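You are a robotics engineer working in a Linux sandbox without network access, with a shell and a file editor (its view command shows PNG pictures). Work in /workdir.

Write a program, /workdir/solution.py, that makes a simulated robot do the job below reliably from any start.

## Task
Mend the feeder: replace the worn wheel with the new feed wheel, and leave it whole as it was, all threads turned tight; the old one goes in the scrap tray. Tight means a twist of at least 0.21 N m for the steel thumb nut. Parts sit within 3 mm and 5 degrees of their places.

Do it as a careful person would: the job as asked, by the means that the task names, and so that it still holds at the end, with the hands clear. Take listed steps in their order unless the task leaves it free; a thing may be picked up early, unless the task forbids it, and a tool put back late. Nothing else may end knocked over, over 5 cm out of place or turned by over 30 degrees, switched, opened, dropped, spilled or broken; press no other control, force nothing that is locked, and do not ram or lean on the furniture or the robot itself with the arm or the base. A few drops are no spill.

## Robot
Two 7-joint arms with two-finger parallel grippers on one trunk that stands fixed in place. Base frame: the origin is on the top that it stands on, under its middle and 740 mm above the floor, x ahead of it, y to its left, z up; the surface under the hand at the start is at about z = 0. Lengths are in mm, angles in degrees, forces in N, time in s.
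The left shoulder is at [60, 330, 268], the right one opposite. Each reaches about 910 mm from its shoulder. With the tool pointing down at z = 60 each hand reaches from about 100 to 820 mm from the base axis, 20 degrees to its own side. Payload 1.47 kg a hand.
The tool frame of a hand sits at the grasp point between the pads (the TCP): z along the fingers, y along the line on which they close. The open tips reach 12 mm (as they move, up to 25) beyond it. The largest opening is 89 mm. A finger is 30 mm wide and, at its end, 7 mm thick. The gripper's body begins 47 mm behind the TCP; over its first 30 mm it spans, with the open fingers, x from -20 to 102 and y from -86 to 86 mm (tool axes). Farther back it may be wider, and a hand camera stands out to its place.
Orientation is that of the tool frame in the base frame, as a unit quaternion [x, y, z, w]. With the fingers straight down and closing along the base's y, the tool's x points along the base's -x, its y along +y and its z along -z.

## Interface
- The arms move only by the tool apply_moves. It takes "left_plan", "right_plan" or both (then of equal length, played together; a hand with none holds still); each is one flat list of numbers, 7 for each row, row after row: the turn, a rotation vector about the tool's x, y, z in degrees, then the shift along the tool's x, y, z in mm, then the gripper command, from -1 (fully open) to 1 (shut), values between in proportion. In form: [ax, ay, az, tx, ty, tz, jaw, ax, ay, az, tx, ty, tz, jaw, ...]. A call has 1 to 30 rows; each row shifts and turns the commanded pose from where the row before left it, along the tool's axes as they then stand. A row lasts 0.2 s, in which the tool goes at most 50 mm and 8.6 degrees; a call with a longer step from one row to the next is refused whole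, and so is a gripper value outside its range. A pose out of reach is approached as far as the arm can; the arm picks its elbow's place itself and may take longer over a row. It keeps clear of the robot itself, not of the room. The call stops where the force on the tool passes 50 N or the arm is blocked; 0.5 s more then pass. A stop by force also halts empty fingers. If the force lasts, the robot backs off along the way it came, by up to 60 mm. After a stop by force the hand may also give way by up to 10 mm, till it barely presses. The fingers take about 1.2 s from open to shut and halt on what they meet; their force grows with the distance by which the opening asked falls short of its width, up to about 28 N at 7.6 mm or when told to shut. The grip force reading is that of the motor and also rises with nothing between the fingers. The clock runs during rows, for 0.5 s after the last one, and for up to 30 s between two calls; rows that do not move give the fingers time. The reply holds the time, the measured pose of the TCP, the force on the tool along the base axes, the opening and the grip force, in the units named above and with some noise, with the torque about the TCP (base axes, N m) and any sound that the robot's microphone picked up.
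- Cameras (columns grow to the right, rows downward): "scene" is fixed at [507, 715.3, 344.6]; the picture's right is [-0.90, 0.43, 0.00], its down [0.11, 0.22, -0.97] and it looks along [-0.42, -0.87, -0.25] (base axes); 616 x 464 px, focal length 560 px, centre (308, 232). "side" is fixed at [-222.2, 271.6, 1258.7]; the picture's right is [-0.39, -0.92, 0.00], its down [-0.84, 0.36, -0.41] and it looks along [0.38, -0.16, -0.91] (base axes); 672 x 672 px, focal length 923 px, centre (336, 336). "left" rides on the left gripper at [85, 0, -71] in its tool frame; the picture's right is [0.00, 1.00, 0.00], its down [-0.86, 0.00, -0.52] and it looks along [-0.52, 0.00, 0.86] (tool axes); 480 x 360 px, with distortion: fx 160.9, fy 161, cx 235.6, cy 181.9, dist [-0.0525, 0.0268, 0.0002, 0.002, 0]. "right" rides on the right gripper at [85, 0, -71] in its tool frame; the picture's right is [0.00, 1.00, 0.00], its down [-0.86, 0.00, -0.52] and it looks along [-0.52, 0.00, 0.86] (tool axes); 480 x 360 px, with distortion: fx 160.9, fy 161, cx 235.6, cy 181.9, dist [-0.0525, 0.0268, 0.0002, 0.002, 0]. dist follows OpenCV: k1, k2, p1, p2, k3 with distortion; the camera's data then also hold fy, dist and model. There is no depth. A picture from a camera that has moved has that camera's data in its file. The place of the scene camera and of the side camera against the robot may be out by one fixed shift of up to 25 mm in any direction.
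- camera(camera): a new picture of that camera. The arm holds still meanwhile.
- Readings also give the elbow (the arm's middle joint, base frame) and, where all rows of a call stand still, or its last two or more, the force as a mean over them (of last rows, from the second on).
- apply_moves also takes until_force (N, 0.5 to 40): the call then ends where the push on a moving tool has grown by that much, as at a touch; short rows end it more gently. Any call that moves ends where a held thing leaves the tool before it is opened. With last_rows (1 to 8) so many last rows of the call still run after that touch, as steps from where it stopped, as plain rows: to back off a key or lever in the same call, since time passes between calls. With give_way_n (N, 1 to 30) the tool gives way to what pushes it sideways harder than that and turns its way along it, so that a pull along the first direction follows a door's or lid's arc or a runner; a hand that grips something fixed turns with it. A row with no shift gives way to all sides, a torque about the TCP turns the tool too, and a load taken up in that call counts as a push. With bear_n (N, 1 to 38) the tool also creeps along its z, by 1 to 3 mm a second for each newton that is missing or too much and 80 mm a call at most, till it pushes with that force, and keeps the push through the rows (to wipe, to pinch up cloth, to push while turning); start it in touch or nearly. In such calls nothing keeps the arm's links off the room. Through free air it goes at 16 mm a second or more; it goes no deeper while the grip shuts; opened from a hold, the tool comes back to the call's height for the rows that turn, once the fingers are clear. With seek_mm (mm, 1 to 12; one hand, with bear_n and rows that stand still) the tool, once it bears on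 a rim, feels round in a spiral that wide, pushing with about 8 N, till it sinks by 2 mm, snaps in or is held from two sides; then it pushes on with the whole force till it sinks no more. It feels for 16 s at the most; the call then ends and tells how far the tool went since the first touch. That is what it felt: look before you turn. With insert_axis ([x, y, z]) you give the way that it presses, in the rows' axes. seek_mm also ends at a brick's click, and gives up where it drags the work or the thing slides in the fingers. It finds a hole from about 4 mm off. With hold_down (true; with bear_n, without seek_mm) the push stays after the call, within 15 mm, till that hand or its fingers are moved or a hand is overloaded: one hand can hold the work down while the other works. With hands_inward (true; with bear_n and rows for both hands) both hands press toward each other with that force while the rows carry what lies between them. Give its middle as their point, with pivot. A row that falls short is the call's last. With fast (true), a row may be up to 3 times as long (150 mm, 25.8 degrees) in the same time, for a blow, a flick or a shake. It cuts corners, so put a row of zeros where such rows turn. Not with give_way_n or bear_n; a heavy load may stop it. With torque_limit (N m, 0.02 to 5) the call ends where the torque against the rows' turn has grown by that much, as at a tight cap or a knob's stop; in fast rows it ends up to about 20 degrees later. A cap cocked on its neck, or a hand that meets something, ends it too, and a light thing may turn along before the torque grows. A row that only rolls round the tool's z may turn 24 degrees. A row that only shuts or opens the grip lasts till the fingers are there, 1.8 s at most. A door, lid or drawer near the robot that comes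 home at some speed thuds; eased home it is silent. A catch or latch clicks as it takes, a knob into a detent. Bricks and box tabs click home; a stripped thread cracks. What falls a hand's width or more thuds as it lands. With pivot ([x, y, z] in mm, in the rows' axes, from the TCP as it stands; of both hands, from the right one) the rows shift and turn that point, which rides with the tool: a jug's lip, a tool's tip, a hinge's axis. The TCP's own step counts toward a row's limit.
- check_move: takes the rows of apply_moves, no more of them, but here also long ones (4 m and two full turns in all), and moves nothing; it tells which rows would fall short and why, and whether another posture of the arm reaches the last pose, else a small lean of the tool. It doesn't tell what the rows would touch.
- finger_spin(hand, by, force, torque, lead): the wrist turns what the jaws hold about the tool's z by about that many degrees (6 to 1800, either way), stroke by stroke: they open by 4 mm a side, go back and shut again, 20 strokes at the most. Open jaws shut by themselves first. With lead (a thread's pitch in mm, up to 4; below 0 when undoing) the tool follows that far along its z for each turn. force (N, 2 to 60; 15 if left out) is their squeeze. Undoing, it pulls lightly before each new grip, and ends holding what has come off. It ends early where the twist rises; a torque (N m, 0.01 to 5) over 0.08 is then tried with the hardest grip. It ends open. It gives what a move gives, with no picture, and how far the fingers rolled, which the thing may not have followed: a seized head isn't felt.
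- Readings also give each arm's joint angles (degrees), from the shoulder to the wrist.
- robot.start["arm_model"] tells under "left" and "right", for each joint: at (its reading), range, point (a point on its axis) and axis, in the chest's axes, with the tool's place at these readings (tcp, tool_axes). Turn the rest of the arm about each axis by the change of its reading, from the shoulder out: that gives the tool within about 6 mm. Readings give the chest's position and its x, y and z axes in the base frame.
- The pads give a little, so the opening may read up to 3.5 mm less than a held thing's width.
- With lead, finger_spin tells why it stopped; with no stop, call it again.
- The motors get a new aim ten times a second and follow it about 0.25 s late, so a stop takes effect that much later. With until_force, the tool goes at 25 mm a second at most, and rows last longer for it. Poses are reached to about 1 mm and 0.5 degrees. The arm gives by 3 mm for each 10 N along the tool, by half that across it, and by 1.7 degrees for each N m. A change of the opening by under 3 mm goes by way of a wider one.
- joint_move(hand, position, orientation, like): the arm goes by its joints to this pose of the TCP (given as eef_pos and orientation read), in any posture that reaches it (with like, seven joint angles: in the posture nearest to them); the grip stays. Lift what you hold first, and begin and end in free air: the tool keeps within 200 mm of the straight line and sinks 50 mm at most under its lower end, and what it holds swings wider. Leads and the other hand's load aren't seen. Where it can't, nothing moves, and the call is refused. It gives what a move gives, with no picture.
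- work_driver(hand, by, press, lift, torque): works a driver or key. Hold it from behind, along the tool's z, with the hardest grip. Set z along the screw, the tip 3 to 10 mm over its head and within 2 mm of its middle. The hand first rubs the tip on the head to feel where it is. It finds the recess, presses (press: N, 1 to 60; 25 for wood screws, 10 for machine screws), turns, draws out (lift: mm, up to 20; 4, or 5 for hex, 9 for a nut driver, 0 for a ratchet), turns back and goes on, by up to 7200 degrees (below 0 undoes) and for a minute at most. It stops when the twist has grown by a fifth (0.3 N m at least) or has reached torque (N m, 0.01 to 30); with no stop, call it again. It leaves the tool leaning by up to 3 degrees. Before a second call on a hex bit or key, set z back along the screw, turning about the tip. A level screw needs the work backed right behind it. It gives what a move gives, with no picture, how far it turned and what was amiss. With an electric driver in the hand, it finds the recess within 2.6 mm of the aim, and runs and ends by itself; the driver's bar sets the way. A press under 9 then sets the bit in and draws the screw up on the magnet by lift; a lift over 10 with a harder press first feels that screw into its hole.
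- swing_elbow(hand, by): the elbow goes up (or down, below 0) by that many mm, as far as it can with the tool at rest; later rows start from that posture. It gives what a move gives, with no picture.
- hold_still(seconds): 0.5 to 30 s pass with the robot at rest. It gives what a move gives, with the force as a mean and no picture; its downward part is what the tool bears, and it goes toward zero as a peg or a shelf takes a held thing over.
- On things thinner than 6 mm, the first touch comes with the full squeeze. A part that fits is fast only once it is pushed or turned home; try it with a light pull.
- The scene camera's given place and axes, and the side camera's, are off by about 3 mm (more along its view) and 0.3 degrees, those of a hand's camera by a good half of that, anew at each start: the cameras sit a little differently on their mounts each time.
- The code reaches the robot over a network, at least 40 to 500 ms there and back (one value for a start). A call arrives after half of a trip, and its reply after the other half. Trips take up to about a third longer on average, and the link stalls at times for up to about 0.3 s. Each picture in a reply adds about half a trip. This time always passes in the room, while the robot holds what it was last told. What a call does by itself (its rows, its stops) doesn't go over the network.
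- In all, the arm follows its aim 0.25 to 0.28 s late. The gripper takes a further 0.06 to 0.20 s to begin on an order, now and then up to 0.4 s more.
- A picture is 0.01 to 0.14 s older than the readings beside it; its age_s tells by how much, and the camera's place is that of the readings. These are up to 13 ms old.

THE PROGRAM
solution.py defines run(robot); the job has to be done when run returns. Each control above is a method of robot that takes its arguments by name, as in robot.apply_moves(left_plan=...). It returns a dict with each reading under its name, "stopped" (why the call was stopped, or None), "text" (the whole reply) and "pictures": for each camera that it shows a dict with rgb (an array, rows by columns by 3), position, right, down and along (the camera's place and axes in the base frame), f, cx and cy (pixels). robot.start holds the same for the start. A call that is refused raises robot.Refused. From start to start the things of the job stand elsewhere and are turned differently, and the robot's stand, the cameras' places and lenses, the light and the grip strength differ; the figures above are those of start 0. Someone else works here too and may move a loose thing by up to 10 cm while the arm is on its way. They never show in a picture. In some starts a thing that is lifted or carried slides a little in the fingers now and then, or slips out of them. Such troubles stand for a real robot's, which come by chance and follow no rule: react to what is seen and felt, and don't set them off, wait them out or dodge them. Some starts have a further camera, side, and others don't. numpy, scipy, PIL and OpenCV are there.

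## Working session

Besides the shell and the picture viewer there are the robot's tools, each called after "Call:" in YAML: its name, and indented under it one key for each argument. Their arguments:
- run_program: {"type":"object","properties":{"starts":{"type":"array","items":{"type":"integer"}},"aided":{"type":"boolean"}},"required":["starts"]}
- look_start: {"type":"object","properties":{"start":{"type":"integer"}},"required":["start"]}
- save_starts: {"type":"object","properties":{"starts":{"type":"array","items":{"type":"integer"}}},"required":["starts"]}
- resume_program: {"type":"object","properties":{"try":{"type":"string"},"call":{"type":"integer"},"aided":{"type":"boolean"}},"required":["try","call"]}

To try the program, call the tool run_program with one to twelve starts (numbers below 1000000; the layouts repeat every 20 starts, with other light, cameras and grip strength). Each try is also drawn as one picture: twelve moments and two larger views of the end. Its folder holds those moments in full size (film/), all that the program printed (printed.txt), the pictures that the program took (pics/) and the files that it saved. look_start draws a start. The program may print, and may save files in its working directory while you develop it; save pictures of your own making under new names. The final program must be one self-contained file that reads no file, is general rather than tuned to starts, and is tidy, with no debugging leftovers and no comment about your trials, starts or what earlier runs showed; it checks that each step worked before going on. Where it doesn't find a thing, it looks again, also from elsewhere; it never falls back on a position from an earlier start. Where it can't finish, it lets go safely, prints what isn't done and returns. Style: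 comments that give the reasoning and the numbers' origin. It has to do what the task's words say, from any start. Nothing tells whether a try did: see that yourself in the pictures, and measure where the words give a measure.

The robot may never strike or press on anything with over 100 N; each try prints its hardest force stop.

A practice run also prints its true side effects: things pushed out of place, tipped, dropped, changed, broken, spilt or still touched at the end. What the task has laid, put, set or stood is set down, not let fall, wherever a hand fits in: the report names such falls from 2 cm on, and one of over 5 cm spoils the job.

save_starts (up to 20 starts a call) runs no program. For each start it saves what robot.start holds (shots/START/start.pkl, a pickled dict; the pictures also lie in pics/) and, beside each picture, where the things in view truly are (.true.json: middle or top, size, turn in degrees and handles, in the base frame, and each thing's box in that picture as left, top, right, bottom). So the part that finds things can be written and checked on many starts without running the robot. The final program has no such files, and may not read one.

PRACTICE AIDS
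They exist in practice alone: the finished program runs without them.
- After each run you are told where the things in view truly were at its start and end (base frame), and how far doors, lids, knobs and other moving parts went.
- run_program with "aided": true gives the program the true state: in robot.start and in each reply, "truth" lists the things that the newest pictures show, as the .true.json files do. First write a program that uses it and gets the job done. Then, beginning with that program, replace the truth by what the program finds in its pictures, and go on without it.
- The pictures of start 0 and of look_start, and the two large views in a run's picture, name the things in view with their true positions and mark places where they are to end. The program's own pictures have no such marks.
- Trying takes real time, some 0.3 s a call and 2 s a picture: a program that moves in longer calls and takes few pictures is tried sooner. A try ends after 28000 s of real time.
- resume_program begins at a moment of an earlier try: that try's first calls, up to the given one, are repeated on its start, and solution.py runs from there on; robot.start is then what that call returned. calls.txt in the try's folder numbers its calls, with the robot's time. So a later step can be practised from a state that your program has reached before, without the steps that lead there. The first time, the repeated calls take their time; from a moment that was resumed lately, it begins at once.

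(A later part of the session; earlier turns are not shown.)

```bash
cd /workdir; for s in 93 86 91 94 97 83; do echo "=== $s"; grep -E "DROP|LOCATE|Trouble|Not done|mended" runs/026_start$s/log.txt | cut -c1-150 | head -24; done
```

```text
=== 93
## DROP cover [ 48.63 237.87 170.  ]
## Trouble: the part slipped in the fingers.
## LOCATE cover [240.72 367.16   2.  ] 0 0 0.91
## LOCATE cover [240.24 367.19   2.  ] 0 0 0.9
## DROP feed wheel [-98.16  28.61 138.3 ]
## Trouble: the part slipped in the fingers.
## LOCATE feed wheel [ 67.21 165.06   9.  ] 0 0 0.71
## LOCATE feed wheel [ 67.58 164.41   9.  ] 0 0 0.79
## DROP first thumb nut [  -4.93 -137.26  137.  ]
## Trouble: the part slipped in the fingers.
## LOCATE first thumb nut [456.09  13.46   5.  ] 180 11 0.21
## LOCATE first thumb nut [524.39  23.81  13.02] 50 -10 0.24
## LOCATE first thumb nut [519.88 232.21  12.8 ] 90 178 0.22
## LOCATE first thumb nut [395.67  93.07  12.8 ] 90 175 0.27
## LOCATE first thumb nut [450.7   40.42  13.02] 50 -19 0.25
## LOCATE first thumb nut [394.72 -41.88  12.8 ] 90 180 0.22
## Trouble: the first thumb nut is nowhere to be seen.
## LOCATE first thumb nut [412.87 -49.73  12.8 ] 90 -80 0.19
## LOCATE first thumb nut [418.48  80.87  13.02] 50 52 0.2
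## LOCATE first thumb nut [514.97  -0.03   5.  ] 180 115 0.26
## LOCATE first thumb nut [435.49  29.58  13.02] 50 -126 0.19
## LOCATE first thumb nut [489.84 -27.03  12.8 ] 90 72 0.3
## LOCATE first thumb nut [560.35 265.04  12.8 ] 90 -81 0.33
## Trouble: the left arm did not get to [490. -28.  75.]: stopped in row 2 (left hand): the force on the tool passed its limit at 50 N (the readings a
=== 86
## DROP cover [ -0.6   84.71 170.2 ]
## Trouble: the part slipped in the fingers.
## LOCATE cover [270.19 374.81  23.52] 1 78 0.83
## Trouble: the fingers did not close on the cover.
## LOCATE cover [270.09 371.86  23.77] 0 -152 0.82
## Trouble: the fingers did not close on the cover.
## LOCATE cover [269.77 371.78  23.6 ] 0 140 0.82
## Trouble: the fingers did not close on the cover.
## LOCATE cover [270.23 371.94  23.58] 0 57 0.82
## Trouble: the fingers did not close on the cover.
## LOCATE cover [270.2  372.13  24.03] 0 112 0.82
## Trouble: the fingers did not close on the cover.
## Not done: take off the cover; take off the collar; scrap the worn wheel; put on the feed wheel; put on the collar; put on the cover; screw on the f
=== 91
## DROP feed wheel [-207.52 -125.36  113.12]
## Trouble: the part slipped in the fingers.
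## LOCATE feed wheel [139.59 -71.92   9.  ] 0 0 0.8
## DROP cover [ 37.49  83.44 170.7 ]
## Trouble: the part slipped in the fingers.
## LOCATE cover [448.06 222.78   6.64] 6 71 0.73
## LOCATE cover [448.48 223.19   5.46] 5 71 0.82
## LOCATE cover [439.88 304.14   2.  ] 0 0 0.9
## DROP second thumb nut [-37.35 155.79 137.  ]
## Trouble: the part slipped in the fingers.
## LOCATE second thumb nut [ 95.8  400.84   5.  ] 180 -169 0.33
## LOCATE second thumb nut [ 94.87 400.57   5.  ] 180 -68 0.53
## Trouble: the fingers have no room at the second thumb nut.
## LOCATE second thumb nut [ 94.63 400.75   5.  ] 180 -97 0.52
## Trouble: the fingers have no room at the second thumb nut.
## LOCATE second thumb nut [ 94.63 400.64   5.  ] 180 -131 0.52
## Trouble: the fingers have no room at the second thumb nut.
## LOCATE second thumb nut [ 94.65 400.75   5.  ] 180 -172 0.54
## Trouble: the fingers have no room at the second thumb nut.
## LOCATE second thumb nut [ 94.73 400.84   5.  ] 180 2 0.54
## Trouble: the fingers have no room at the second thumb nut.
## Not done: screw on the second thumb nut; tighten the first thumb nut; tighten the second thumb nut.
=== 94
## DROP feed wheel [ 11.13 -61.69 137.  ]
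## Trouble: the part slipped in the fingers.
## LOCATE feed wheel [322.45 169.65  64.37] 155 -172 0.69
## LOCATE feed wheel [322.84 169.08  64.09] 158 165 0.67
## Trouble: the part slipped in the fingers.
## LOCATE feed wheel [389.57  56.33   9.  ] 0 0 0.77
## DROP collar [-22.5    0.03 128.5 ]
## Trouble: the part slipped in the fingers.
## LOCATE collar [270.32 229.98  76.74] 12 81 0.38
## LOCATE collar [292.5  450.61  -0.3 ] 59 -178 0.4
## LOCATE collar [376.09 612.12  -2.37] 69 -64 0.41
## LOCATE collar [420.68 546.98   1.12] 115 129 0.39
## LOCATE collar [422.73 548.19  -0.15] 89 -147 0.4
## LOCATE collar [291.27 451.52   1.64] 119 130 0.38
## Trouble: the fingers did not close on the collar.
## LOCATE collar [370.78 612.78   4.82] 129 -53 0.41
## LOCATE collar [418.49 550.53  -0.38] 106 127 0.39
## LOCATE collar [369.89 613.58  -1.46] 99 -48 0.39
## LOCATE collar [418.4  550.88  -0.13] 71 -57 0.39
## LOCATE collar [371.62 612.56   0.75] 25 149 0.4
## LOCATE collar [292.02 449.99  -0.01] 95 -4 0.39
## Trouble: the fingers did not close on the collar.
## LOCATE collar [418.58 546.69  -2.71] 93 -54 0.4
## LOCATE collar [291.62 449.16   1.6 ] 61 -52 0.38
=== 97
## DROP collar [ -8.12 -41.59 137.  ]
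## Trouble: the part slipped in the fingers.
## LOCATE collar [330.31  90.14  52.8 ] 90 11 0.51
## LOCATE collar [331.51  90.16  52.8 ] 90 -71 0.66
## LOCATE collar [370.83 -41.48   8.5 ] 0 0 0.91
## DROP feed wheel [-113.53   -3.23  138.4 ]
## Trouble: the part slipped in the fingers.
## LOCATE feed wheel [228.17 117.1    9.  ] 0 0 0.69
## LOCATE feed wheel [228.57 116.95   9.  ] 0 0 0.74
## DROP collar [  16.18 -127.67  137.  ]
## Trouble: the part slipped in the fingers.
## LOCATE collar [395.32   2.73   9.8 ] 90 10 0.77
## LOCATE collar [395.21   3.1    9.8 ] 90 6 0.79
## Trouble: the fingers did not close on the collar.
## LOCATE collar [391.53   5.17   9.8 ] 90 22 0.78
## Trouble: the fingers did not close on the collar.
## LOCATE collar [394.27   8.22   9.8 ] 90 -179 0.78
## Trouble: the fingers did not close on the collar.
## LOCATE collar [389.55   8.08   9.8 ] 90 3 0.79
## Trouble: the fingers did not close on the collar.
## LOCATE collar [383.18   8.62   9.8 ] 90 -179 0.79
## Trouble: the fingers did not close on the collar.
## Not done: put on the collar; put on the cover; screw on the first thumb nut; screw on the second thumb nut; tighten the first thumb nut; tighten th
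=== 83
## DROP worn wheel [  29.68 -194.32  137.  ]
## Trouble: the part slipped in the fingers.
## LOCATE worn wheel [171.68 -62.06   1.74] 63 9 0.33
## LOCATE worn wheel [174.01 -66.54  18.58] 26 2 0.31
## Trouble: the left arm did not get to [440.   3. 170.]: stopped in row 4 (left hand): the force on the tool passed its limit at 66 N (the readings a
## LOCATE worn wheel [171.68 -62.59   1.47] 117 -174 0.34
## LOCATE worn wheel [174.12 -66.57  18.75] 30 0 0.31
## Trouble: the left arm did not get to [440.  34. 170.]: stopped in row 4 (left hand): the force on the tool passed its limit at 75 N (the readings a
## LOCATE worn wheel [171.66 -62.82   4.39] 59 5 0.34
## LOCATE worn wheel [174.26 -66.85  18.67] 151 179 0.29
## Trouble: the left arm did not get to [440.  61. 170.]: stopped in row 4 (left hand): the force on the tool passed its limit at 67 N (the readings a
## LOCATE worn wheel [174.4  -65.59  16.79] 21 15 0.36
## LOCATE worn wheel [174.78 -66.14  19.5 ] 151 177 0.3
## Trouble: the left arm did not get to [440.  83. 170.]: stopped in row 4 (left hand): the force on the tool passed its limit at 50 N (the readings a
## LOCATE worn wheel [174.43 -65.15  16.58] 15 10 0.34
## LOCATE worn wheel [179.04 -74.91  24.8 ] 90 111 0.28
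## Trouble: the left arm did not get to [440.  74. 170.]: stopped in row 4 (left hand): the force on the tool passed its limit at 51 N (the readings a
## Not done: scrap the worn wheel; put on the feed wheel; put on the collar; put on the cover; screw on the first thumb nut; screw on the second thumb
```

View /workdir/runs/026_start83/film.png

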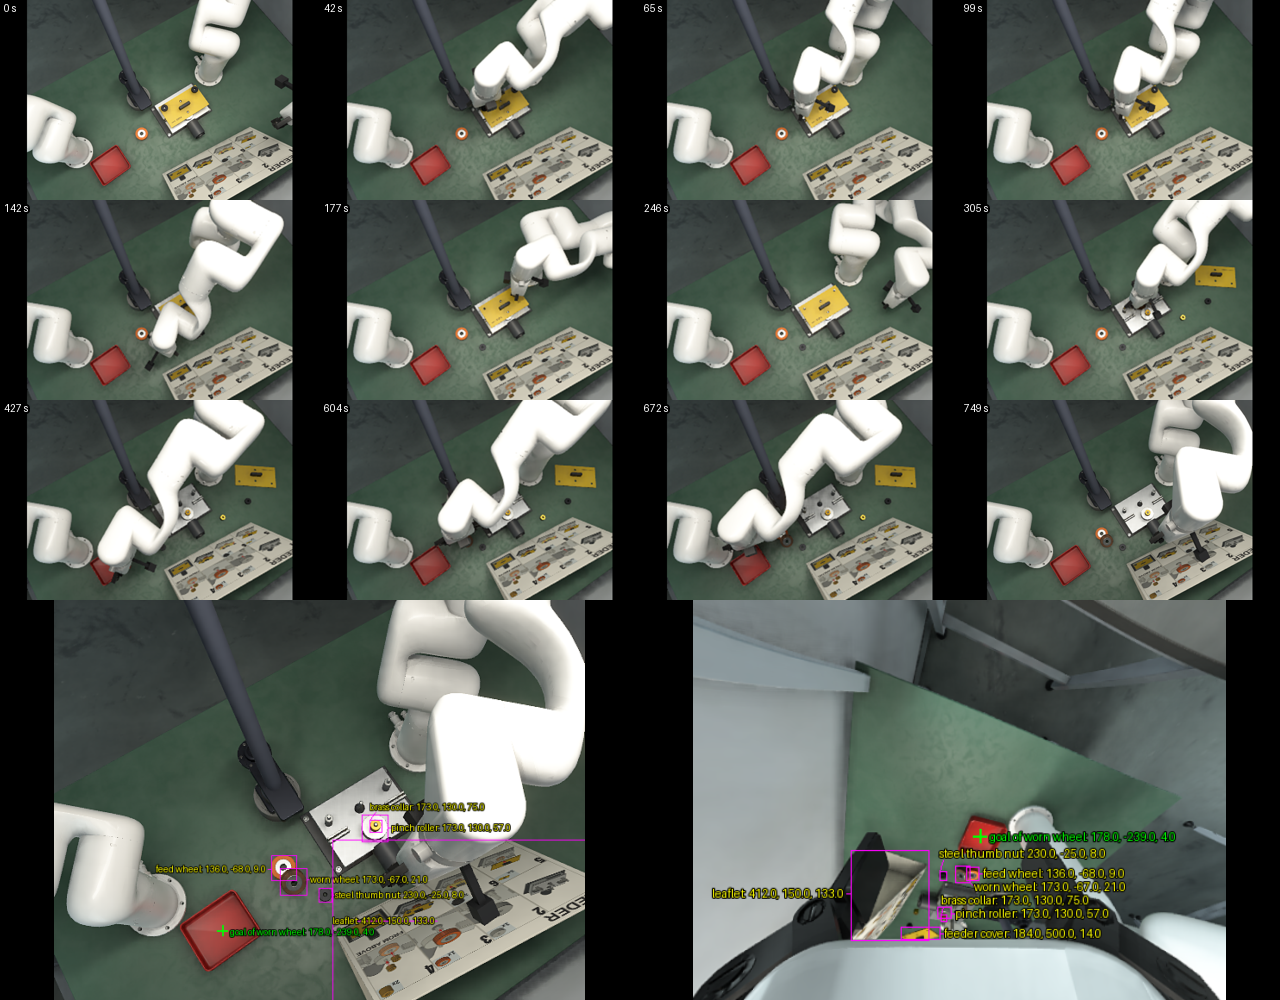

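```bash
cd /workdir; ls; wc -l src/*; cat mk.sh; cat lg.sh
```

```text
__pycache__
clean.py
dev.py
e1.py
e10.py
e11.py
e12.py
e13.py
e2.py
e20.py
e21.py
e3.py
e30.py
e31.py
e32.py
e33.py
e4.py
e5.py
e6.py
e7.py
e8.py
e9.py
ed.py
fk.py
fk2.py
fk3.py
fk4.py
lg.sh
lib0.py
lib1.py
mk.sh
mont.py
per.py
pics
pk.py
pr.sh
runs
s1.py
shots
solution.py
src
src_v1
src_v2
start0
t1.py
t2.py
t3.py
t4.py
t5.py
t6.py
t7.py
t8.py
tab.py
tb.py
u1.py
u2.py
u3.py
u4.py
u5.py
u6.py
u7.py
v
w1.py
x1.py
x2.py
x3.py
x4.py
x5.py
x6.py
x7.py
y1.py
y2.py
y3.py
y4.py
y5.py
y6.py
y7.py
y8.py
  216 src/a_head.py
  336 src/b_see.py
  235 src/c_arm.py
  716 src/d_job.py
   52 src/z_dbg.py
   34 src/z_drop.py
   15 src/z_probe.py
 1604 total
#!/bin/bash
cd /workdir
cat src/a_head.py src/b_see.py src/c_arm.py src/d_job.py > dev.py
grep -vE "^\s*print\('[A-Z]{4,}'" dev.py > clean.py
if [ "$1" = clean ]; then cp clean.py solution.py; else cat dev.py src/z_dbg.py $1 > solution.py; fi
python3 -m py_compile solution.py && python3 -m pyflakes clean.py 2>/dev/null; wc -l solution.py
#!/bin/bash
# lg.sh run from to
awk -v a=$2 -v b=$3 '{ if ($1+0>0) n=$1+0; if (n>=a && n<=b) print }' runs/$1/log.txt | sed -E 's/the force on the tool changed.*/touch/; s/; the commanded pose.*//; s/^([0-9]+ (\[[0-9.]+\] )?)([a-z_]+>)*([a-z_]+>[a-z_]+>[a-z_]+)/\1\4/; s/\{.stopped in.*//' | cut -c1-${4:-200}
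```

```bash
cd /workdir; cat src/a_head.py src/b_see.py
```

```text
"""Mend the wire feeder: swap the worn wheel for the new feed wheel.

The order is the leaflet's, first backward and then forward: thumb nuts, cover and collar come
off and are parked on the table, the worn wheel goes into the scrap tray, then the new wheel,
the collar, the cover and the nuts go on. The left hand does all of it and sees with its own
camera; the right arm waits at the side.

Lengths are in mm, angles in degrees, forces in N, twists in N m, all in the base frame unless
said otherwise. The hand's attitude is given by its yaw (where its camera side points, seen from
above) and its lean about the line on which the fingers close (0 is straight down; above 0 the
camera side is raised).
"""
from contextlib import suppress
from dataclasses import dataclass
from functools import partial
from itertools import product

import cv2
import numpy as np
from scipy.ndimage import distance_transform_edt, gaussian_filter1d, map_coordinates
from scipy.optimize import least_squares
from scipy.spatial.transform import Rotation


class Mishap(Exception):
    """A step did not work out; it may be tried again."""


# -------------------------------------------------------------------------------------- geometry

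def wrap(angle, period=360.):
    return (angle + period / 2) % period - period / 2


def bearing(vector):
    return np.degrees(np.arctan2(vector[1], vector[0]))


def apart(a, b):
    """The distance between points, seen from above."""
    return np.linalg.norm(np.asarray(a)[..., :2] - np.asarray(b)[..., :2], axis=-1)


def grid(xs, ys):
    return np.stack(np.meshgrid(xs, ys, indexing='ij'), -1)


def at_height(xy, z):
    xy = np.asarray(xy, float)[..., :2]
    return np.concatenate([xy, np.broadcast_to(z, xy.shape[:-1])[..., None]], -1)


def ring(radius, count=48):
    angles = np.linspace(0, 2 * np.pi, count, endpoint=False)
    return radius * np.stack([np.cos(angles), np.sin(angles)], -1)


def disc(radius, bottom, top, middle=(0, 0)):
    return np.vstack([at_height(ring(radius, 24) + middle, z) for z in (bottom, top)])


def box(xs, ys, zs):
    return np.array(list(product(xs, ys, zs)), float)


class Pose:
    """A frame, given by its origin and by how it is turned about z, then its y, then its x."""

    def __init__(self, place, yaw=0., pitch=0., roll=0., axes=None):
        self.place = np.array(place, float)
        self.axes = Rotation.from_euler('ZYX', [yaw, pitch, roll], degrees=True).as_matrix() \
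            if axes is None else axes

    def __call__(self, points):
        """Where points lie that are given in this frame."""
        return self.place + np.asarray(points, float) @ self.axes.T

    def __matmul__(self, other):
        return Pose(self(other.place), axes=self.axes @ other.axes)

    def inverse(self):
        return Pose(-self.place @ self.axes, axes=self.axes.T)

    def moved(self, shift=(0, 0, 0), turn=(0, 0, 0)):
        """Shifted, and turned about its origin by a rotation vector, both in the base's axes."""
        turn = Rotation.from_rotvec(np.array(turn, float), degrees=True).as_matrix()
        return Pose(self.place + shift, axes=turn @ self.axes)

    def putting(self, point, place):
        """Shifted so that a point given in this frame lies at a place."""
        return self.moved(place - self(point))

    @property
    def z(self):
        return self.place[2]

    @property
    def yaw(self):
        return bearing(self.axes[:, 0])

    @property
    def lean(self):
        return np.degrees(np.arcsin(np.clip(self.axes[2, 0], -1, 1)))

    @property
    def tilt(self):
        return np.degrees(np.arccos(np.clip(self.axes[2, 2], -1, 1)))


def hand_pose(place, yaw, lean=0., bank=0.):
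    return Pose(place, yaw, -lean, 180 + bank)


# ------------------------------------------------------------------------------------ the things

# All sizes were measured with the hand camera and by touch. A solid is a list of convex pieces.
# The feeder's own frame has the origin on the table under the cover's middle, x toward the motor.
SHAFT = (-23., 0.)       # the feed wheel's; the corners of its hex point along x
STUDS = ((-31., -72.), (-31., 72.))
SHAFT_TOP, STUD_TOP = 87., 97.
ROLLER_COLLAR = disc(11, 66, SHAFT_TOP, (30, 0))
DECK_TOP = box((-74, 63), (-95, 95), (43,))
FEEDER = [box((-85, 70), (-111, 111), (0, 8)),                        # foot plate
          box((-74, 63), (-95, 95), (8, 43)),                         # deck
          box((60, 136), (-24, 24), (0, 56)),                         # motor
          box((-4, 11), (42, 95), (43, 62)),                          # wire guides
          box((-4, 11), (-95, -42), (43, 62)),
          disc(26, 48, 66, (30, 0)), ROLLER_COLLAR,                     # pinch roller
          disc(8, 43, 48, SHAFT), disc(4, 48, SHAFT_TOP, SHAFT),
          *(disc(7, 43, 84, stud) for stud in STUDS), *(disc(3, 84, STUD_TOP, stud) for stud in STUDS)]
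COVER_SIZE = (98., 180.)
HUB_RADIUS = 16.3        # the wheels' steel hub
BORE_RADIUS = 7.         # halfway between the flats and the corners of their hex bore
LEAFLET_TOP = 265.
TRAY_SIZE = (110., 130.)
TRAY_RIM, TRAY_FLOOR = 28., 4.
TRAY = [box((-55, 55), (-65, 65), (0, TRAY_FLOOR)),
        *(box((51 * s, 55 * s), (-65, 65), (0, TRAY_RIM)) for s in (1, -1)),
        *(box((-55, 55), (61 * s, 65 * s), (0, TRAY_RIM)) for s in (1, -1))]
# The mast, the plate at its foot, and each arm's flange and column, as high as the fingers are;
# farther up the robot keeps clear of itself.
MAST = [disc(50, 0, 115), box((0, 78), (-36, 36), (0, 115))]
ROBOT = MAST + [disc(r, 0, top, (60, y)) for y in (330, -330) for r, top in ((65, 16), (52, 115))]
WALL_X = 580.            # the wall behind the table is at least this far off

TIGHT = 0.21         # what the task asks of a thumb nut
THREAD_PITCH = 1.    # M6
THREAD_TURNS = 6.5   # from the stud's tip to the cover

# Lowest and highest hue (degrees), saturation and value, once the picture is balanced so that the
# green mat has its usual colour MAT.
MAT = (80., 108., 96.)
COLOURS = {'mat': ((115, .14, .12), (190, 1, 9)),
           'yellow': ((40, .3, .3), (72, 1, 9)),
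           'brass': ((33, .3, .06), (66, 1, 9)),
           'glaring brass': ((40, .07, .8), (70, 1, 9)),
           'orange': ((12, .45, .22), (39, 1, 9)),
           'brown': ((11, .2, .08), (34, .62, .62)),
           'red': ((-20, .35, .15), (10, 1, 9))}


@dataclass(eq=False)
class Part:
    """A part's own frame has the origin in the middle of its underside.

    Its state is one of
      mounted  on its shaft or studs
      loose    upright on the mat
      astray   found in any other place or attitude
      held     in the hand, in a known way
      askew    in the hand, but it may sit anyhow
      lost     it has to be looked for
    """
    name: str
    colour: str
    solid: list          # the first piece is the one that shows its colour from above
    width: float         # between the pads
    seat: tuple          # its place in the feeder's frame
    state: str = 'mounted'
    pose: Pose = None    # as last seen or left
    hold: Pose = None    # its pose in the tool's frame, while in the hand
    turns: float = 0.    # of a nut on its stud: how far it is from the cover

    def __post_init__(self):
        self.points = np.vstack(self.solid)
        self.middle = self.solid[0].mean(0)
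        self.bottom, self.top = self.solid[0][:, 2].min(), self.solid[0][:, 2].max()
        self.radius = apart(self.points, (0, 0)).max()
        self.is_nut, self.is_cover = self.colour == 'black', self.colour == 'yellow'
        self.is_wheel = self.colour in ('orange', 'brown')
        # A fallen cover may be taken the wrong way round, which puts its handle 7 mm off.
        self.opening = self.width + (28 if self.is_cover else 14)
        # The turn after which it is the same again; the wheels have a hex bore.
        self.period = 360 if self.is_cover else 60 if self.is_wheel else 1
        # The pitches at which it can rest on a level floor; at 50 a nut leans on head and neck.
        self.rests = (0,) if self.is_cover else (0, 50, 90, 180) if self.is_nut else (0, 90)

    @property
    def placed(self):
        return self.state in ('mounted', 'loose', 'astray')

    def lowest(self, pose):
        return pose(self.points)[:, 2].min()


def feeder_parts():
    nut = [disc(14, 6, 16), disc(8.5, 0, 16)]   # knurled head and neck
    cover = [box((-49, 49), (-90, 90), (0, 4)), box((-2.5, 9.5), (-23, 23), (0, 27))]   # plate and handle
    return [Part('first thumb nut', 'black', nut, 28, (*STUDS[0], 89)),
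            Part('second thumb nut', 'black', nut, 28, (*STUDS[1], 89)),
            Part('cover', 'yellow', cover, 12, (0, 0, 84)),
            Part('collar', 'brass', [disc(11, 0, 17)], 22, (*SHAFT, 66)),
            Part('worn wheel', 'brown', [disc(26, 0, 18)], 52, (*SHAFT, 48)),
            Part('feed wheel', 'orange', [disc(26, 0, 18)], 52, (*SHAFT, 48), 'lost')]


# ---------------------------------------------------------------------------------------- seeing

# Where the wide open fingers are in the hand camera's picture.
OPEN_FINGERS = np.int32([[(155, 195), (190, 195), (190, 285), (70, 285)],
                         [(325, 195), (288, 195), (288, 285), (410, 285)]])


class View:
    """A picture of the hand camera, with the means to project points into it."""

    def __init__(self, picture, mount):
        rgb = picture['rgb'].astype(np.float32)
        rgb[280:] = 0   # the gripper's own body, which mirrors the mat
        # The mat fills much of every picture, so it serves as the grey card.
        hue, saturation, _ = cv2.split(cv2.cvtColor(rgb / 255, cv2.COLOR_RGB2HSV))
        mat = (hue > 100) & (hue < 190) & (saturation > .18)
        if mat.mean() > .03:
            gains = np.float32(MAT) / np.median(rgb[mat], axis=0)
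            rgb = np.minimum(rgb * gains, 255 * gains.min())   # what is burnt out stays white
        self.rgb = rgb / 255
        u, _, vt = np.linalg.svd(np.array([picture[k] for k in ('right', 'down', 'along')], float))
        self.given_axes, self.given_place = u @ vt, np.array(picture['position'], float)
        self.focal = np.array([picture['f'], picture.get('fy', picture['f'])])
        self.centre = np.array([picture['cx'], picture['cy']])
        self.distortion = picture.get('dist', np.zeros(5))
        self.set_mount(mount)

    def set_mount(self, mount):
        """mount: how the camera truly sits against its given pose; a shift and a turn, in its axes."""
        self.place = self.given_place + mount[:3] @ self.given_axes
        self.axes = Rotation.from_rotvec(mount[3:], degrees=True).as_matrix() @ self.given_axes

    def project(self, points):
        q = (points - self.place) @ self.axes.T
        depth = np.maximum(q[..., 2], 1.)
        x, y = q[..., 0] / depth, q[..., 1] / depth
        r2 = np.minimum(x * x + y * y, 4)   # beyond the picture's corners the lens model means nothing
        k1, k2, p1, p2, k3 = self.distortion
        gain = 1 + r2 * (k1 + r2 * (k2 + r2 * k3))
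        pixels = np.stack([x * gain + 2 * p1 * x * y + p2 * (r2 + 2 * x * x),
                           y * gain + 2 * p2 * x * y + p1 * (r2 + 2 * y * y)], -1)
        return pixels * self.focal + self.centre

    def colours(self, points):
        """The colours seen at a 2-D array of points; black outside the picture."""
        return sample(self.rgb, self.project(points))

    def contrast(self, colour):
        """A grey picture in which things of this colour stand out from what is round them."""
        if colour == 'brass':
            # Its top is often far brighter than its side, so brightness is divided out.
            return (self.rgb[..., 0] - self.rgb[..., 2]) / (self.rgb.sum(-1) + .1)
        if colour == 'brown':
            # It lies between the green of the mat and the red of the tray, so only the hue tells.
            return cv2.GaussianBlur(np.float32(coloured(self.rgb, colour)), (0, 0), .8)
        weights = {'yellow': (.5, .5, -1), 'orange': (1, -.5, -.5), 'black': (0, -1, 0)}[colour]
        # The lens blurs light, not grey levels; with this power an edge stays where it is.
        return self.rgb ** 1.4 @ np.float32(weights)


def sample(picture, pixels):
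    return cv2.remap(picture, np.ascontiguousarray(pixels, np.float32), None, cv2.INTER_LINEAR)


def coloured(rgb, colour):
    hsv = cv2.cvtColor(rgb, cv2.COLOR_RGB2HSV)
    if colour == 'black':
        # Black steel may shine grey, but it is never as green or as bright as the mat.
        value = hsv[..., 2]
        return (value > .005) & (value < .42) & (rgb[..., 1] - rgb[..., 0] < .02 + .08 * value) \
            & (rgb[..., 0] - rgb[..., 2] < .04)
    hsv[..., 0] = (hsv[..., 0] + 60) % 360 - 60
    return np.any([np.all((hsv >= low) & (hsv <= high), -1)
                   for name, (low, high) in COLOURS.items() if name.endswith(colour)], 0)


def patches(view, colour, z, near, reach, step):
    """The box round each patch of a colour, taken to lie at z: middle, short and long side, the
    short side's bearing, and how much of the box the patch's hull fills."""
    k = np.arange(-reach, reach, step)
    points = grid(near[0] + k, near[1] + k)
    mask = coloured(view.colours(at_height(points, z)), colour).astype(np.uint8)
    mask = cv2.morphologyEx(mask, cv2.MORPH_OPEN, np.ones((3, 3), np.uint8))
    for contour in cv2.findContours(mask, cv2.RETR_EXTERNAL, cv2.CHAIN_APPROX_SIMPLE)[0]:
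        hull = cv2.convexHull(points[contour[:, 0, 1], contour[:, 0, 0]].astype(np.float32))
        middle, (a, b), angle = cv2.minAreaRect(hull)
        if min(a, b) > 8:
            yield (np.array(middle), min(a, b) + step, max(a, b) + step,
                   angle if a < b else angle + 90, cv2.contourArea(hull) / (a * b))


def circles(middle, radii, count=48):
    """Level circles round a point, one in each row."""
    return middle + at_height([ring(radius, count) for radius in radii], 0)


def share(view, colour, points):
    return coloured(view.colours(points), colour).mean()


def outline_of(part):
    """Points along the edges of a part's top face, in its frame; their outward normals; how far
    the side face goes down from each; and 1 or -1 as the part's colour lies inside or outside."""
    thickness = part.top - part.bottom
    if part.is_cover:
        a, b = np.array(COVER_SIZE) / 2
        rows = [(s * a, t, s, 0, thickness, 1) for s in (1, -1) for t in np.arange(4 - b, b - 3, 3)]
        rows += [(t, s * b, 0, s, thickness, 1) for s in (1, -1) for t in np.arange(4 - a, a - 3, 3)]
    else:
        # Grooves and knurls make the round parts look half a millimetre smaller.
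        edges = [(part.radius - .5, thickness, 1)] + [(HUB_RADIUS, 0, -1)] * part.is_wheel
        rows = [(*radius * normal, *normal, depth, sense) for radius, depth, sense in edges for normal in ring(1)]
    rows = np.array(rows)
    return at_height(rows, part.top), at_height(rows[:, 2:], 0), rows[:, 4], rows[:, 5]


def outline_in(view, outline, pose):
    """Where an outline lies in a picture, and the direction there in which the part's colour ends."""
    points, normals, depth, sense = outline
    points, normals, up = pose(points), normals @ pose.axes.T, pose.axes[:, 2]
    # Where the camera sees a side face, the silhouette is that face's lower edge.
    facing = np.sum((view.place - points) * normals, 1) > 0
    points -= (facing * depth)[:, None] * up
    pixels = view.project(points)
    along = view.project(points + .05 * np.cross(up, normals)) - pixels
    along /= np.maximum(np.linalg.norm(along, axis=1, keepdims=True), 1e-9)
    return pixels, along[:, ::-1] * (-1, 1) * sense[:, None]


def edges_near(contrast, pixels, directions, reach):
    """The steepest fall of a contrast picture within reach (px) of each point, and which are real."""
    offsets = np.arange(-reach - 2, reach + 2.1, .25)
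    line = pixels[:, None] + offsets[:, None] * directions[:, None]
    profile = map_coordinates(contrast, [line[..., 1], line[..., 0]], order=1, cval=np.nan)
    fall = -4 * gaussian_filter1d(profile, 3, axis=1, order=1, mode='nearest')
    in_picture = np.isfinite(fall).all(1)
    fall = np.nan_to_num(fall)
    peak = 8 + np.argmax(fall[:, 8:-8], 1)
    a, b, c = (fall[np.arange(len(fall)), peak + i] for i in (-1, 0, 1))
    # A hidden stretch of the outline shows only noise, far weaker than the stretches in view.
    real = in_picture & (b >= np.maximum(a, c)) & (b > max(.008, .2 * np.percentile(b, 80)))
    offset = offsets[peak] + .125 * (a - c) / np.minimum(a - 2 * b + c, -1e-9)
    return pixels + offset[:, None] * directions, real


def fit_edges(views, part, guess, doubt, calibrate=False):
    """Fit the outline of a part whose pose is nearly known to its edges in one or more pictures.

    doubt: how far the guess may be off along and about x, y and z. Returns the pose, the share of
    the outline that was found within half a pixel, and (with calibrate) the camera's mount.
    """
    outline = outline_of(part)
    contrasts = [view.contrast(part.colour) for view in views]
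    # Unknown are the pose, how far blur moves all edges outward (px), and perhaps the mount, which
    # the robot's description puts within about 2 mm and 0.2 degrees.
    doubt = np.r_[doubt, .3, [2, 2, 2, .25, .25, .25] * calibrate]

    def predict(x):
        for view in views:
            if calibrate:
                view.set_mount(x[7:])
            yield outline_in(view, outline, guess.moved(x[:3], x[3:6]))

    def misses(x):
        return np.concatenate([(np.sum((edge - pixels) * directions, 1) - x[6])[real]
                               for (edge, real), (pixels, directions) in zip(found, predict(x))])

    def rough_cost(u):
        return np.r_[misses(u * doubt), u]

    def fine_cost(u):
        # Edges are good to a quarter pixel; the logarithm keeps false ones from pulling.
        miss = misses(u * doubt) / .25
        return np.r_[.5 * np.sign(miss) * np.sqrt(np.log1p(miss ** 2)), u]

    u = np.zeros(len(doubt))
    for reach in (7, 4, 2, 2) if part.is_cover else (4, 3, 2):
        found = [edges_near(c, *where, reach) for c, where in zip(contrasts, predict(u * doubt))]
        # A rough start has many points far from their edges, so first let all of them pull.
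        if reach > 2:
            u = least_squares(rough_cost, u, loss='soft_l1').x
        u = least_squares(fine_cost, u).x
    x = u * doubt
    return guess.moved(x[:3], x[3:6]), np.sum(np.abs(misses(x)) < .5) / (len(outline[0]) * len(views)), x[7:]


def by_its_bore(view, wheel, pose):
    """A wheel's pose turned so that its x points at a corner of the hex bore. On a circle between
    flats and corners the bore shows six times, so the phase of the sixth harmonic tells."""
    grey = view.colours(pose(circles((0, 0, wheel.top), BORE_RADIUS + np.array([-.4, 0, .4]), 72))).mean((0, 2))
    darkness = -np.minimum(grey, np.percentile(grey, 70))   # without the glints on the bore's edge
    return pose @ Pose((0, 0, 0), -np.degrees(np.angle(np.fft.rfft(darkness)[6])) / 6)


def spot_cover(view, cover, floor, near):
    """The pose of the cover lying flat on this level, if the picture shows all of it, or None."""
    for middle, short, long, yaw, fill in patches(view, 'yellow', floor + cover.top, near, 450, 2.):
        # The steel deck mirrors the cover and may add to the patch.
        if -16 < short - COVER_SIZE[0] < 36 and -16 < long - COVER_SIZE[1] < 36 and fill > .8:
            pose, found, _ = fit_edges([view], cover, Pose([*middle, floor], yaw), (5, 5, 0, 0, 0, 3))
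            # The stud holes, or the nuts over them, tell its one long side from the other.
            poses = pose, pose @ Pose((0, 0, 0), 180)
            holes = np.vstack([circles((*stud, cover.top), (1, 2, 3)) for stud in STUDS])
            light = [view.colours(way(holes)).mean() for way in poses]
            if found > .3 and 0 < min(light) < .85 * max(light):
                return poses[np.argmin(light)]
    return None


def spot_round(view, part, floor, near, reach):
    """The poses of the round parts of this kind that stand upright on this level, nearest first."""
    size = 2 * part.radius
    guesses = [near[:2]]
    for middle, short, long, _, _ in patches(view, part.colour, floor + part.middle[2], near, reach, 1.):
        # Seen aslant, a part looks longer by its height times the slant.
        if .7 * size < short < 1.25 * size and long < 1.25 * size + part.top * apart(middle, view.place) / view.place[2]:
            guesses.append(middle)
    poses = []
    for guess in guesses:
        pose, found, _ = fit_edges([view], part, Pose([*guess, floor]), (5, 5, 0, 0, 0, 0))
        face = pose(circles((0, 0, part.top), part.radius * np.array([.72, .8])))
        beyond = part.radius + part.top * apart(guess, view.place) / view.place[2]
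        # The leaflet shows all these parts too, but on white paper.
        if found > .3 and share(view, part.colour, face) > .4 \
                and share(view, 'red' if floor else 'mat', circles(pose.place, (beyond + 6, beyond + 12))) > .25:
            poses.append(by_its_bore(view, part, pose) if part.is_wheel else pose)
    return sorted(poses, key=lambda pose: apart(pose.place, near))


def spot_tray(view):
    """The tray's pose and whether all of it is in view, or None."""
    best = None
    for middle, short, long, yaw, _ in patches(view, 'red', TRAY_RIM, view.place, 500, 2.):
        # The near walls add some 5 mm to the rim's size.
        error = abs(short - 5 - TRAY_SIZE[0]) + abs(long - 5 - TRAY_SIZE[1])
        if short > 60 and error < 80 and (best is None or error < best[0]):
            best = error, Pose([*middle, 0], yaw)
    return best and (best[1], best[0] < 18)


class Search:
    """The search for a part that may lie anyhow, in pictures from several sides.

    A guess is a row of the part's middle, yaw, pitch and roll. Its score is the share of its
    silhouette that runs along an edge with the part's colour inside; about 0.8 if it is right.
    """

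    def __init__(self, part, views, scenery):
        """scenery: convex pieces, lowest first, each with whether it might be taken for the part."""
        self.part, self.views, self.masks = part, views, []
        self.random = np.random.default_rng()
        for view in views:
            blank = np.zeros(view.rgb.shape[:2], np.float32)
            for points, alike in scenery:
                cv2.fillConvexPoly(blank, cv2.convexHull(np.int32(view.project(points).round())), float(alike))
            cv2.fillPoly(blank, OPEN_FINGERS, 1.)
            self.masks.append(cv2.GaussianBlur(coloured(view.rgb, part.colour) * (1 - blank), (0, 0), .7))
        if part.is_cover:
            corners = np.array([(1, -1), (1, 1), (-1, 1), (-1, -1)]) * COVER_SIZE / 2
            sides = np.linspace(corners, np.roll(corners, -1, 0), 9, axis=1).reshape(-1, 2)
            rims, normals = [at_height(sides, z) for z in (part.bottom, part.top)], np.repeat(ring(1, 4), 9, 0)
        else:
            # Their edges are rounded, so they look a little smaller than they are.
            rims, normals = part.points.reshape(-1, 24, 3), ring(1, 24)
            rims = rims - at_height(.4 * normals, 0) + np.sign(part.middle - rims) * (0, 0, 1.2)
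        self.rims, self.normals = np.array(rims) - part.middle, at_height(normals, 0)

    def slopes(self, view, blur):
        """For each pixel the direction in which the part's colour falls off, of length 1 on an edge."""
        # The new wheel's side may lie in deep shade, like that of the collar.
        contrast = view.contrast('brass' if self.part.colour == 'orange' else self.part.colour)
        slope = -np.dstack(np.gradient(cv2.GaussianBlur(contrast, (0, 0), blur))[::-1])
        size = 2 * int(2 * blur) + 3
        steepest = cv2.dilate(np.linalg.norm(slope, axis=-1), np.ones((size, size)))
        return slope / (steepest + .004 / blur)[..., None]   # the added slope is that of the grain

    def silhouettes(self, view, middles, axes):
        """In each direction round the part's axis, the pixel of the rim that stands out farthest."""
        to_camera = (view.place - middles)[:, None] @ axes - self.rims[0]
        outward = self.normals * np.abs(to_camera[..., 2:])
        outward[..., 2] = -np.sign(to_camera[..., 2]) * np.sum(to_camera * self.normals, -1)
        farthest = np.einsum('gnk,rnk->gnr', outward, self.rims).argmax(-1)
        points = self.rims[farthest, np.arange(len(self.normals))]
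        return view.project(middles[:, None] + points @ axes.transpose(0, 2, 1))

    def scores(self, guesses, slopes):
        axes, scores = Rotation.from_euler('ZYX', guesses[:, 3:], degrees=True).as_matrix(), []
        for view, slope, mask in zip(self.views, slopes, self.masks):
            corners = self.silhouettes(view, guesses[:, :3], axes)
            sides = corners - np.roll(corners, 1, 1)
            edge, normals = corners - sides / 2, sides[..., ::-1] * (1, -1)
            radii = edge - edge.mean(1, keepdims=True)
            normals *= np.sign(np.sum(normals * radii, (1, 2), keepdims=True))
            fits = np.maximum(np.sum(sample(slope, edge) * normals, -1), 0) * sample(mask, edge - .25 * radii)
            scores.append(fits.sum(1) / (np.linalg.norm(sides, axis=-1).sum(1) + 1e-6))
        return np.sort(scores, 0)[-3:].mean(0)   # in the other pictures it may be hidden

    def climb(self, guesses, free=1):
        """Better the best guesses by small steps at random, in ever sharper pictures. Returns the
        score and pose of the very best. free: 1 for each column that may change."""
        radius = self.part.radius
        coarse = max(1, radius / 26)
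        for keep, blur, step in ((200, 2.5 * coarse, 4 * coarse), (50, 2, 3), (20, .8, 1), (10, .8, .4)):
            slopes = [self.slopes(view, blur) for view in self.views]
            guesses = guesses[np.argsort(-self.scores(guesses, slopes))[:keep]]
            for _ in range(8):
                shape = len(guesses), 1000 // keep
                steps = self.random.normal(0, step, (*shape, 6)) * np.linspace(0, 1, shape[1])[:, None]
                tried = guesses[:, None] + steps * np.repeat((1, 120 / radius), 3) * free
                scores = self.scores(tried.reshape(-1, 6), slopes).reshape(shape)
                guesses = tried[np.arange(len(tried)), scores.argmax(1)]
        best = guesses[scores.max(1).argmax()]
        return scores.max(), Pose((0, 0, 0), *best[3:]).putting(self.part.middle, best[:3])

    def anyhow(self, places, count=4000):
        """The best pose in any attitude, starting from those places at which its colour shows."""
        # A spot of about its size counts, a wide expanse of the colour does not.
        spots = [np.subtract(*(cv2.GaussianBlur(mask, (0, 0), k * self.part.radius) for k in (.25, .75)))
                 for mask in self.masks]
        votes = sum(sample(spot.clip(0), view.project(places)) for view, spot in zip(self.views, spots))
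        votes = votes.ravel().astype(float) ** 4 + 1e-12
        middles = self.random.choice(places.reshape(-1, 3), count, p=votes / votes.sum())
        widest = (180, 35, 35) if self.part.is_cover else (180, 180, 0)
        return self.climb(np.c_[middles, self.random.uniform(-1, 1, (count, 3)) * widest])

    def resting(self, near, floor, pitch):
        """The best pose near a point among those that rest on a level floor with this pitch."""
        part, pose = self.part, Pose((0, 0, 0), 0, pitch)
        z = floor + pose(part.middle)[2] - part.lowest(pose) - 1.2 * np.sin(np.radians(pitch))   # on a rounded edge
        guesses = np.array([(*near[:2], z, yaw, pitch, 0) for yaw in range(0, 360, 15)])
        score, pose = self.climb(guesses, (1, 1, 0, 1, 0, 0))
        if part.colour == 'brass' and pitch == 0:
            # Its silhouette is much the same in any attitude, but only upright it shows its dark bore.
            greys = [view.colours(pose(circles((0, 0, part.top), (1, 7.5)))).mean((1, 2)) for view in self.views]
            score += .15 * np.mean([bore < .7 * face for bore, face in greys]) - .05
        return score, pose
```

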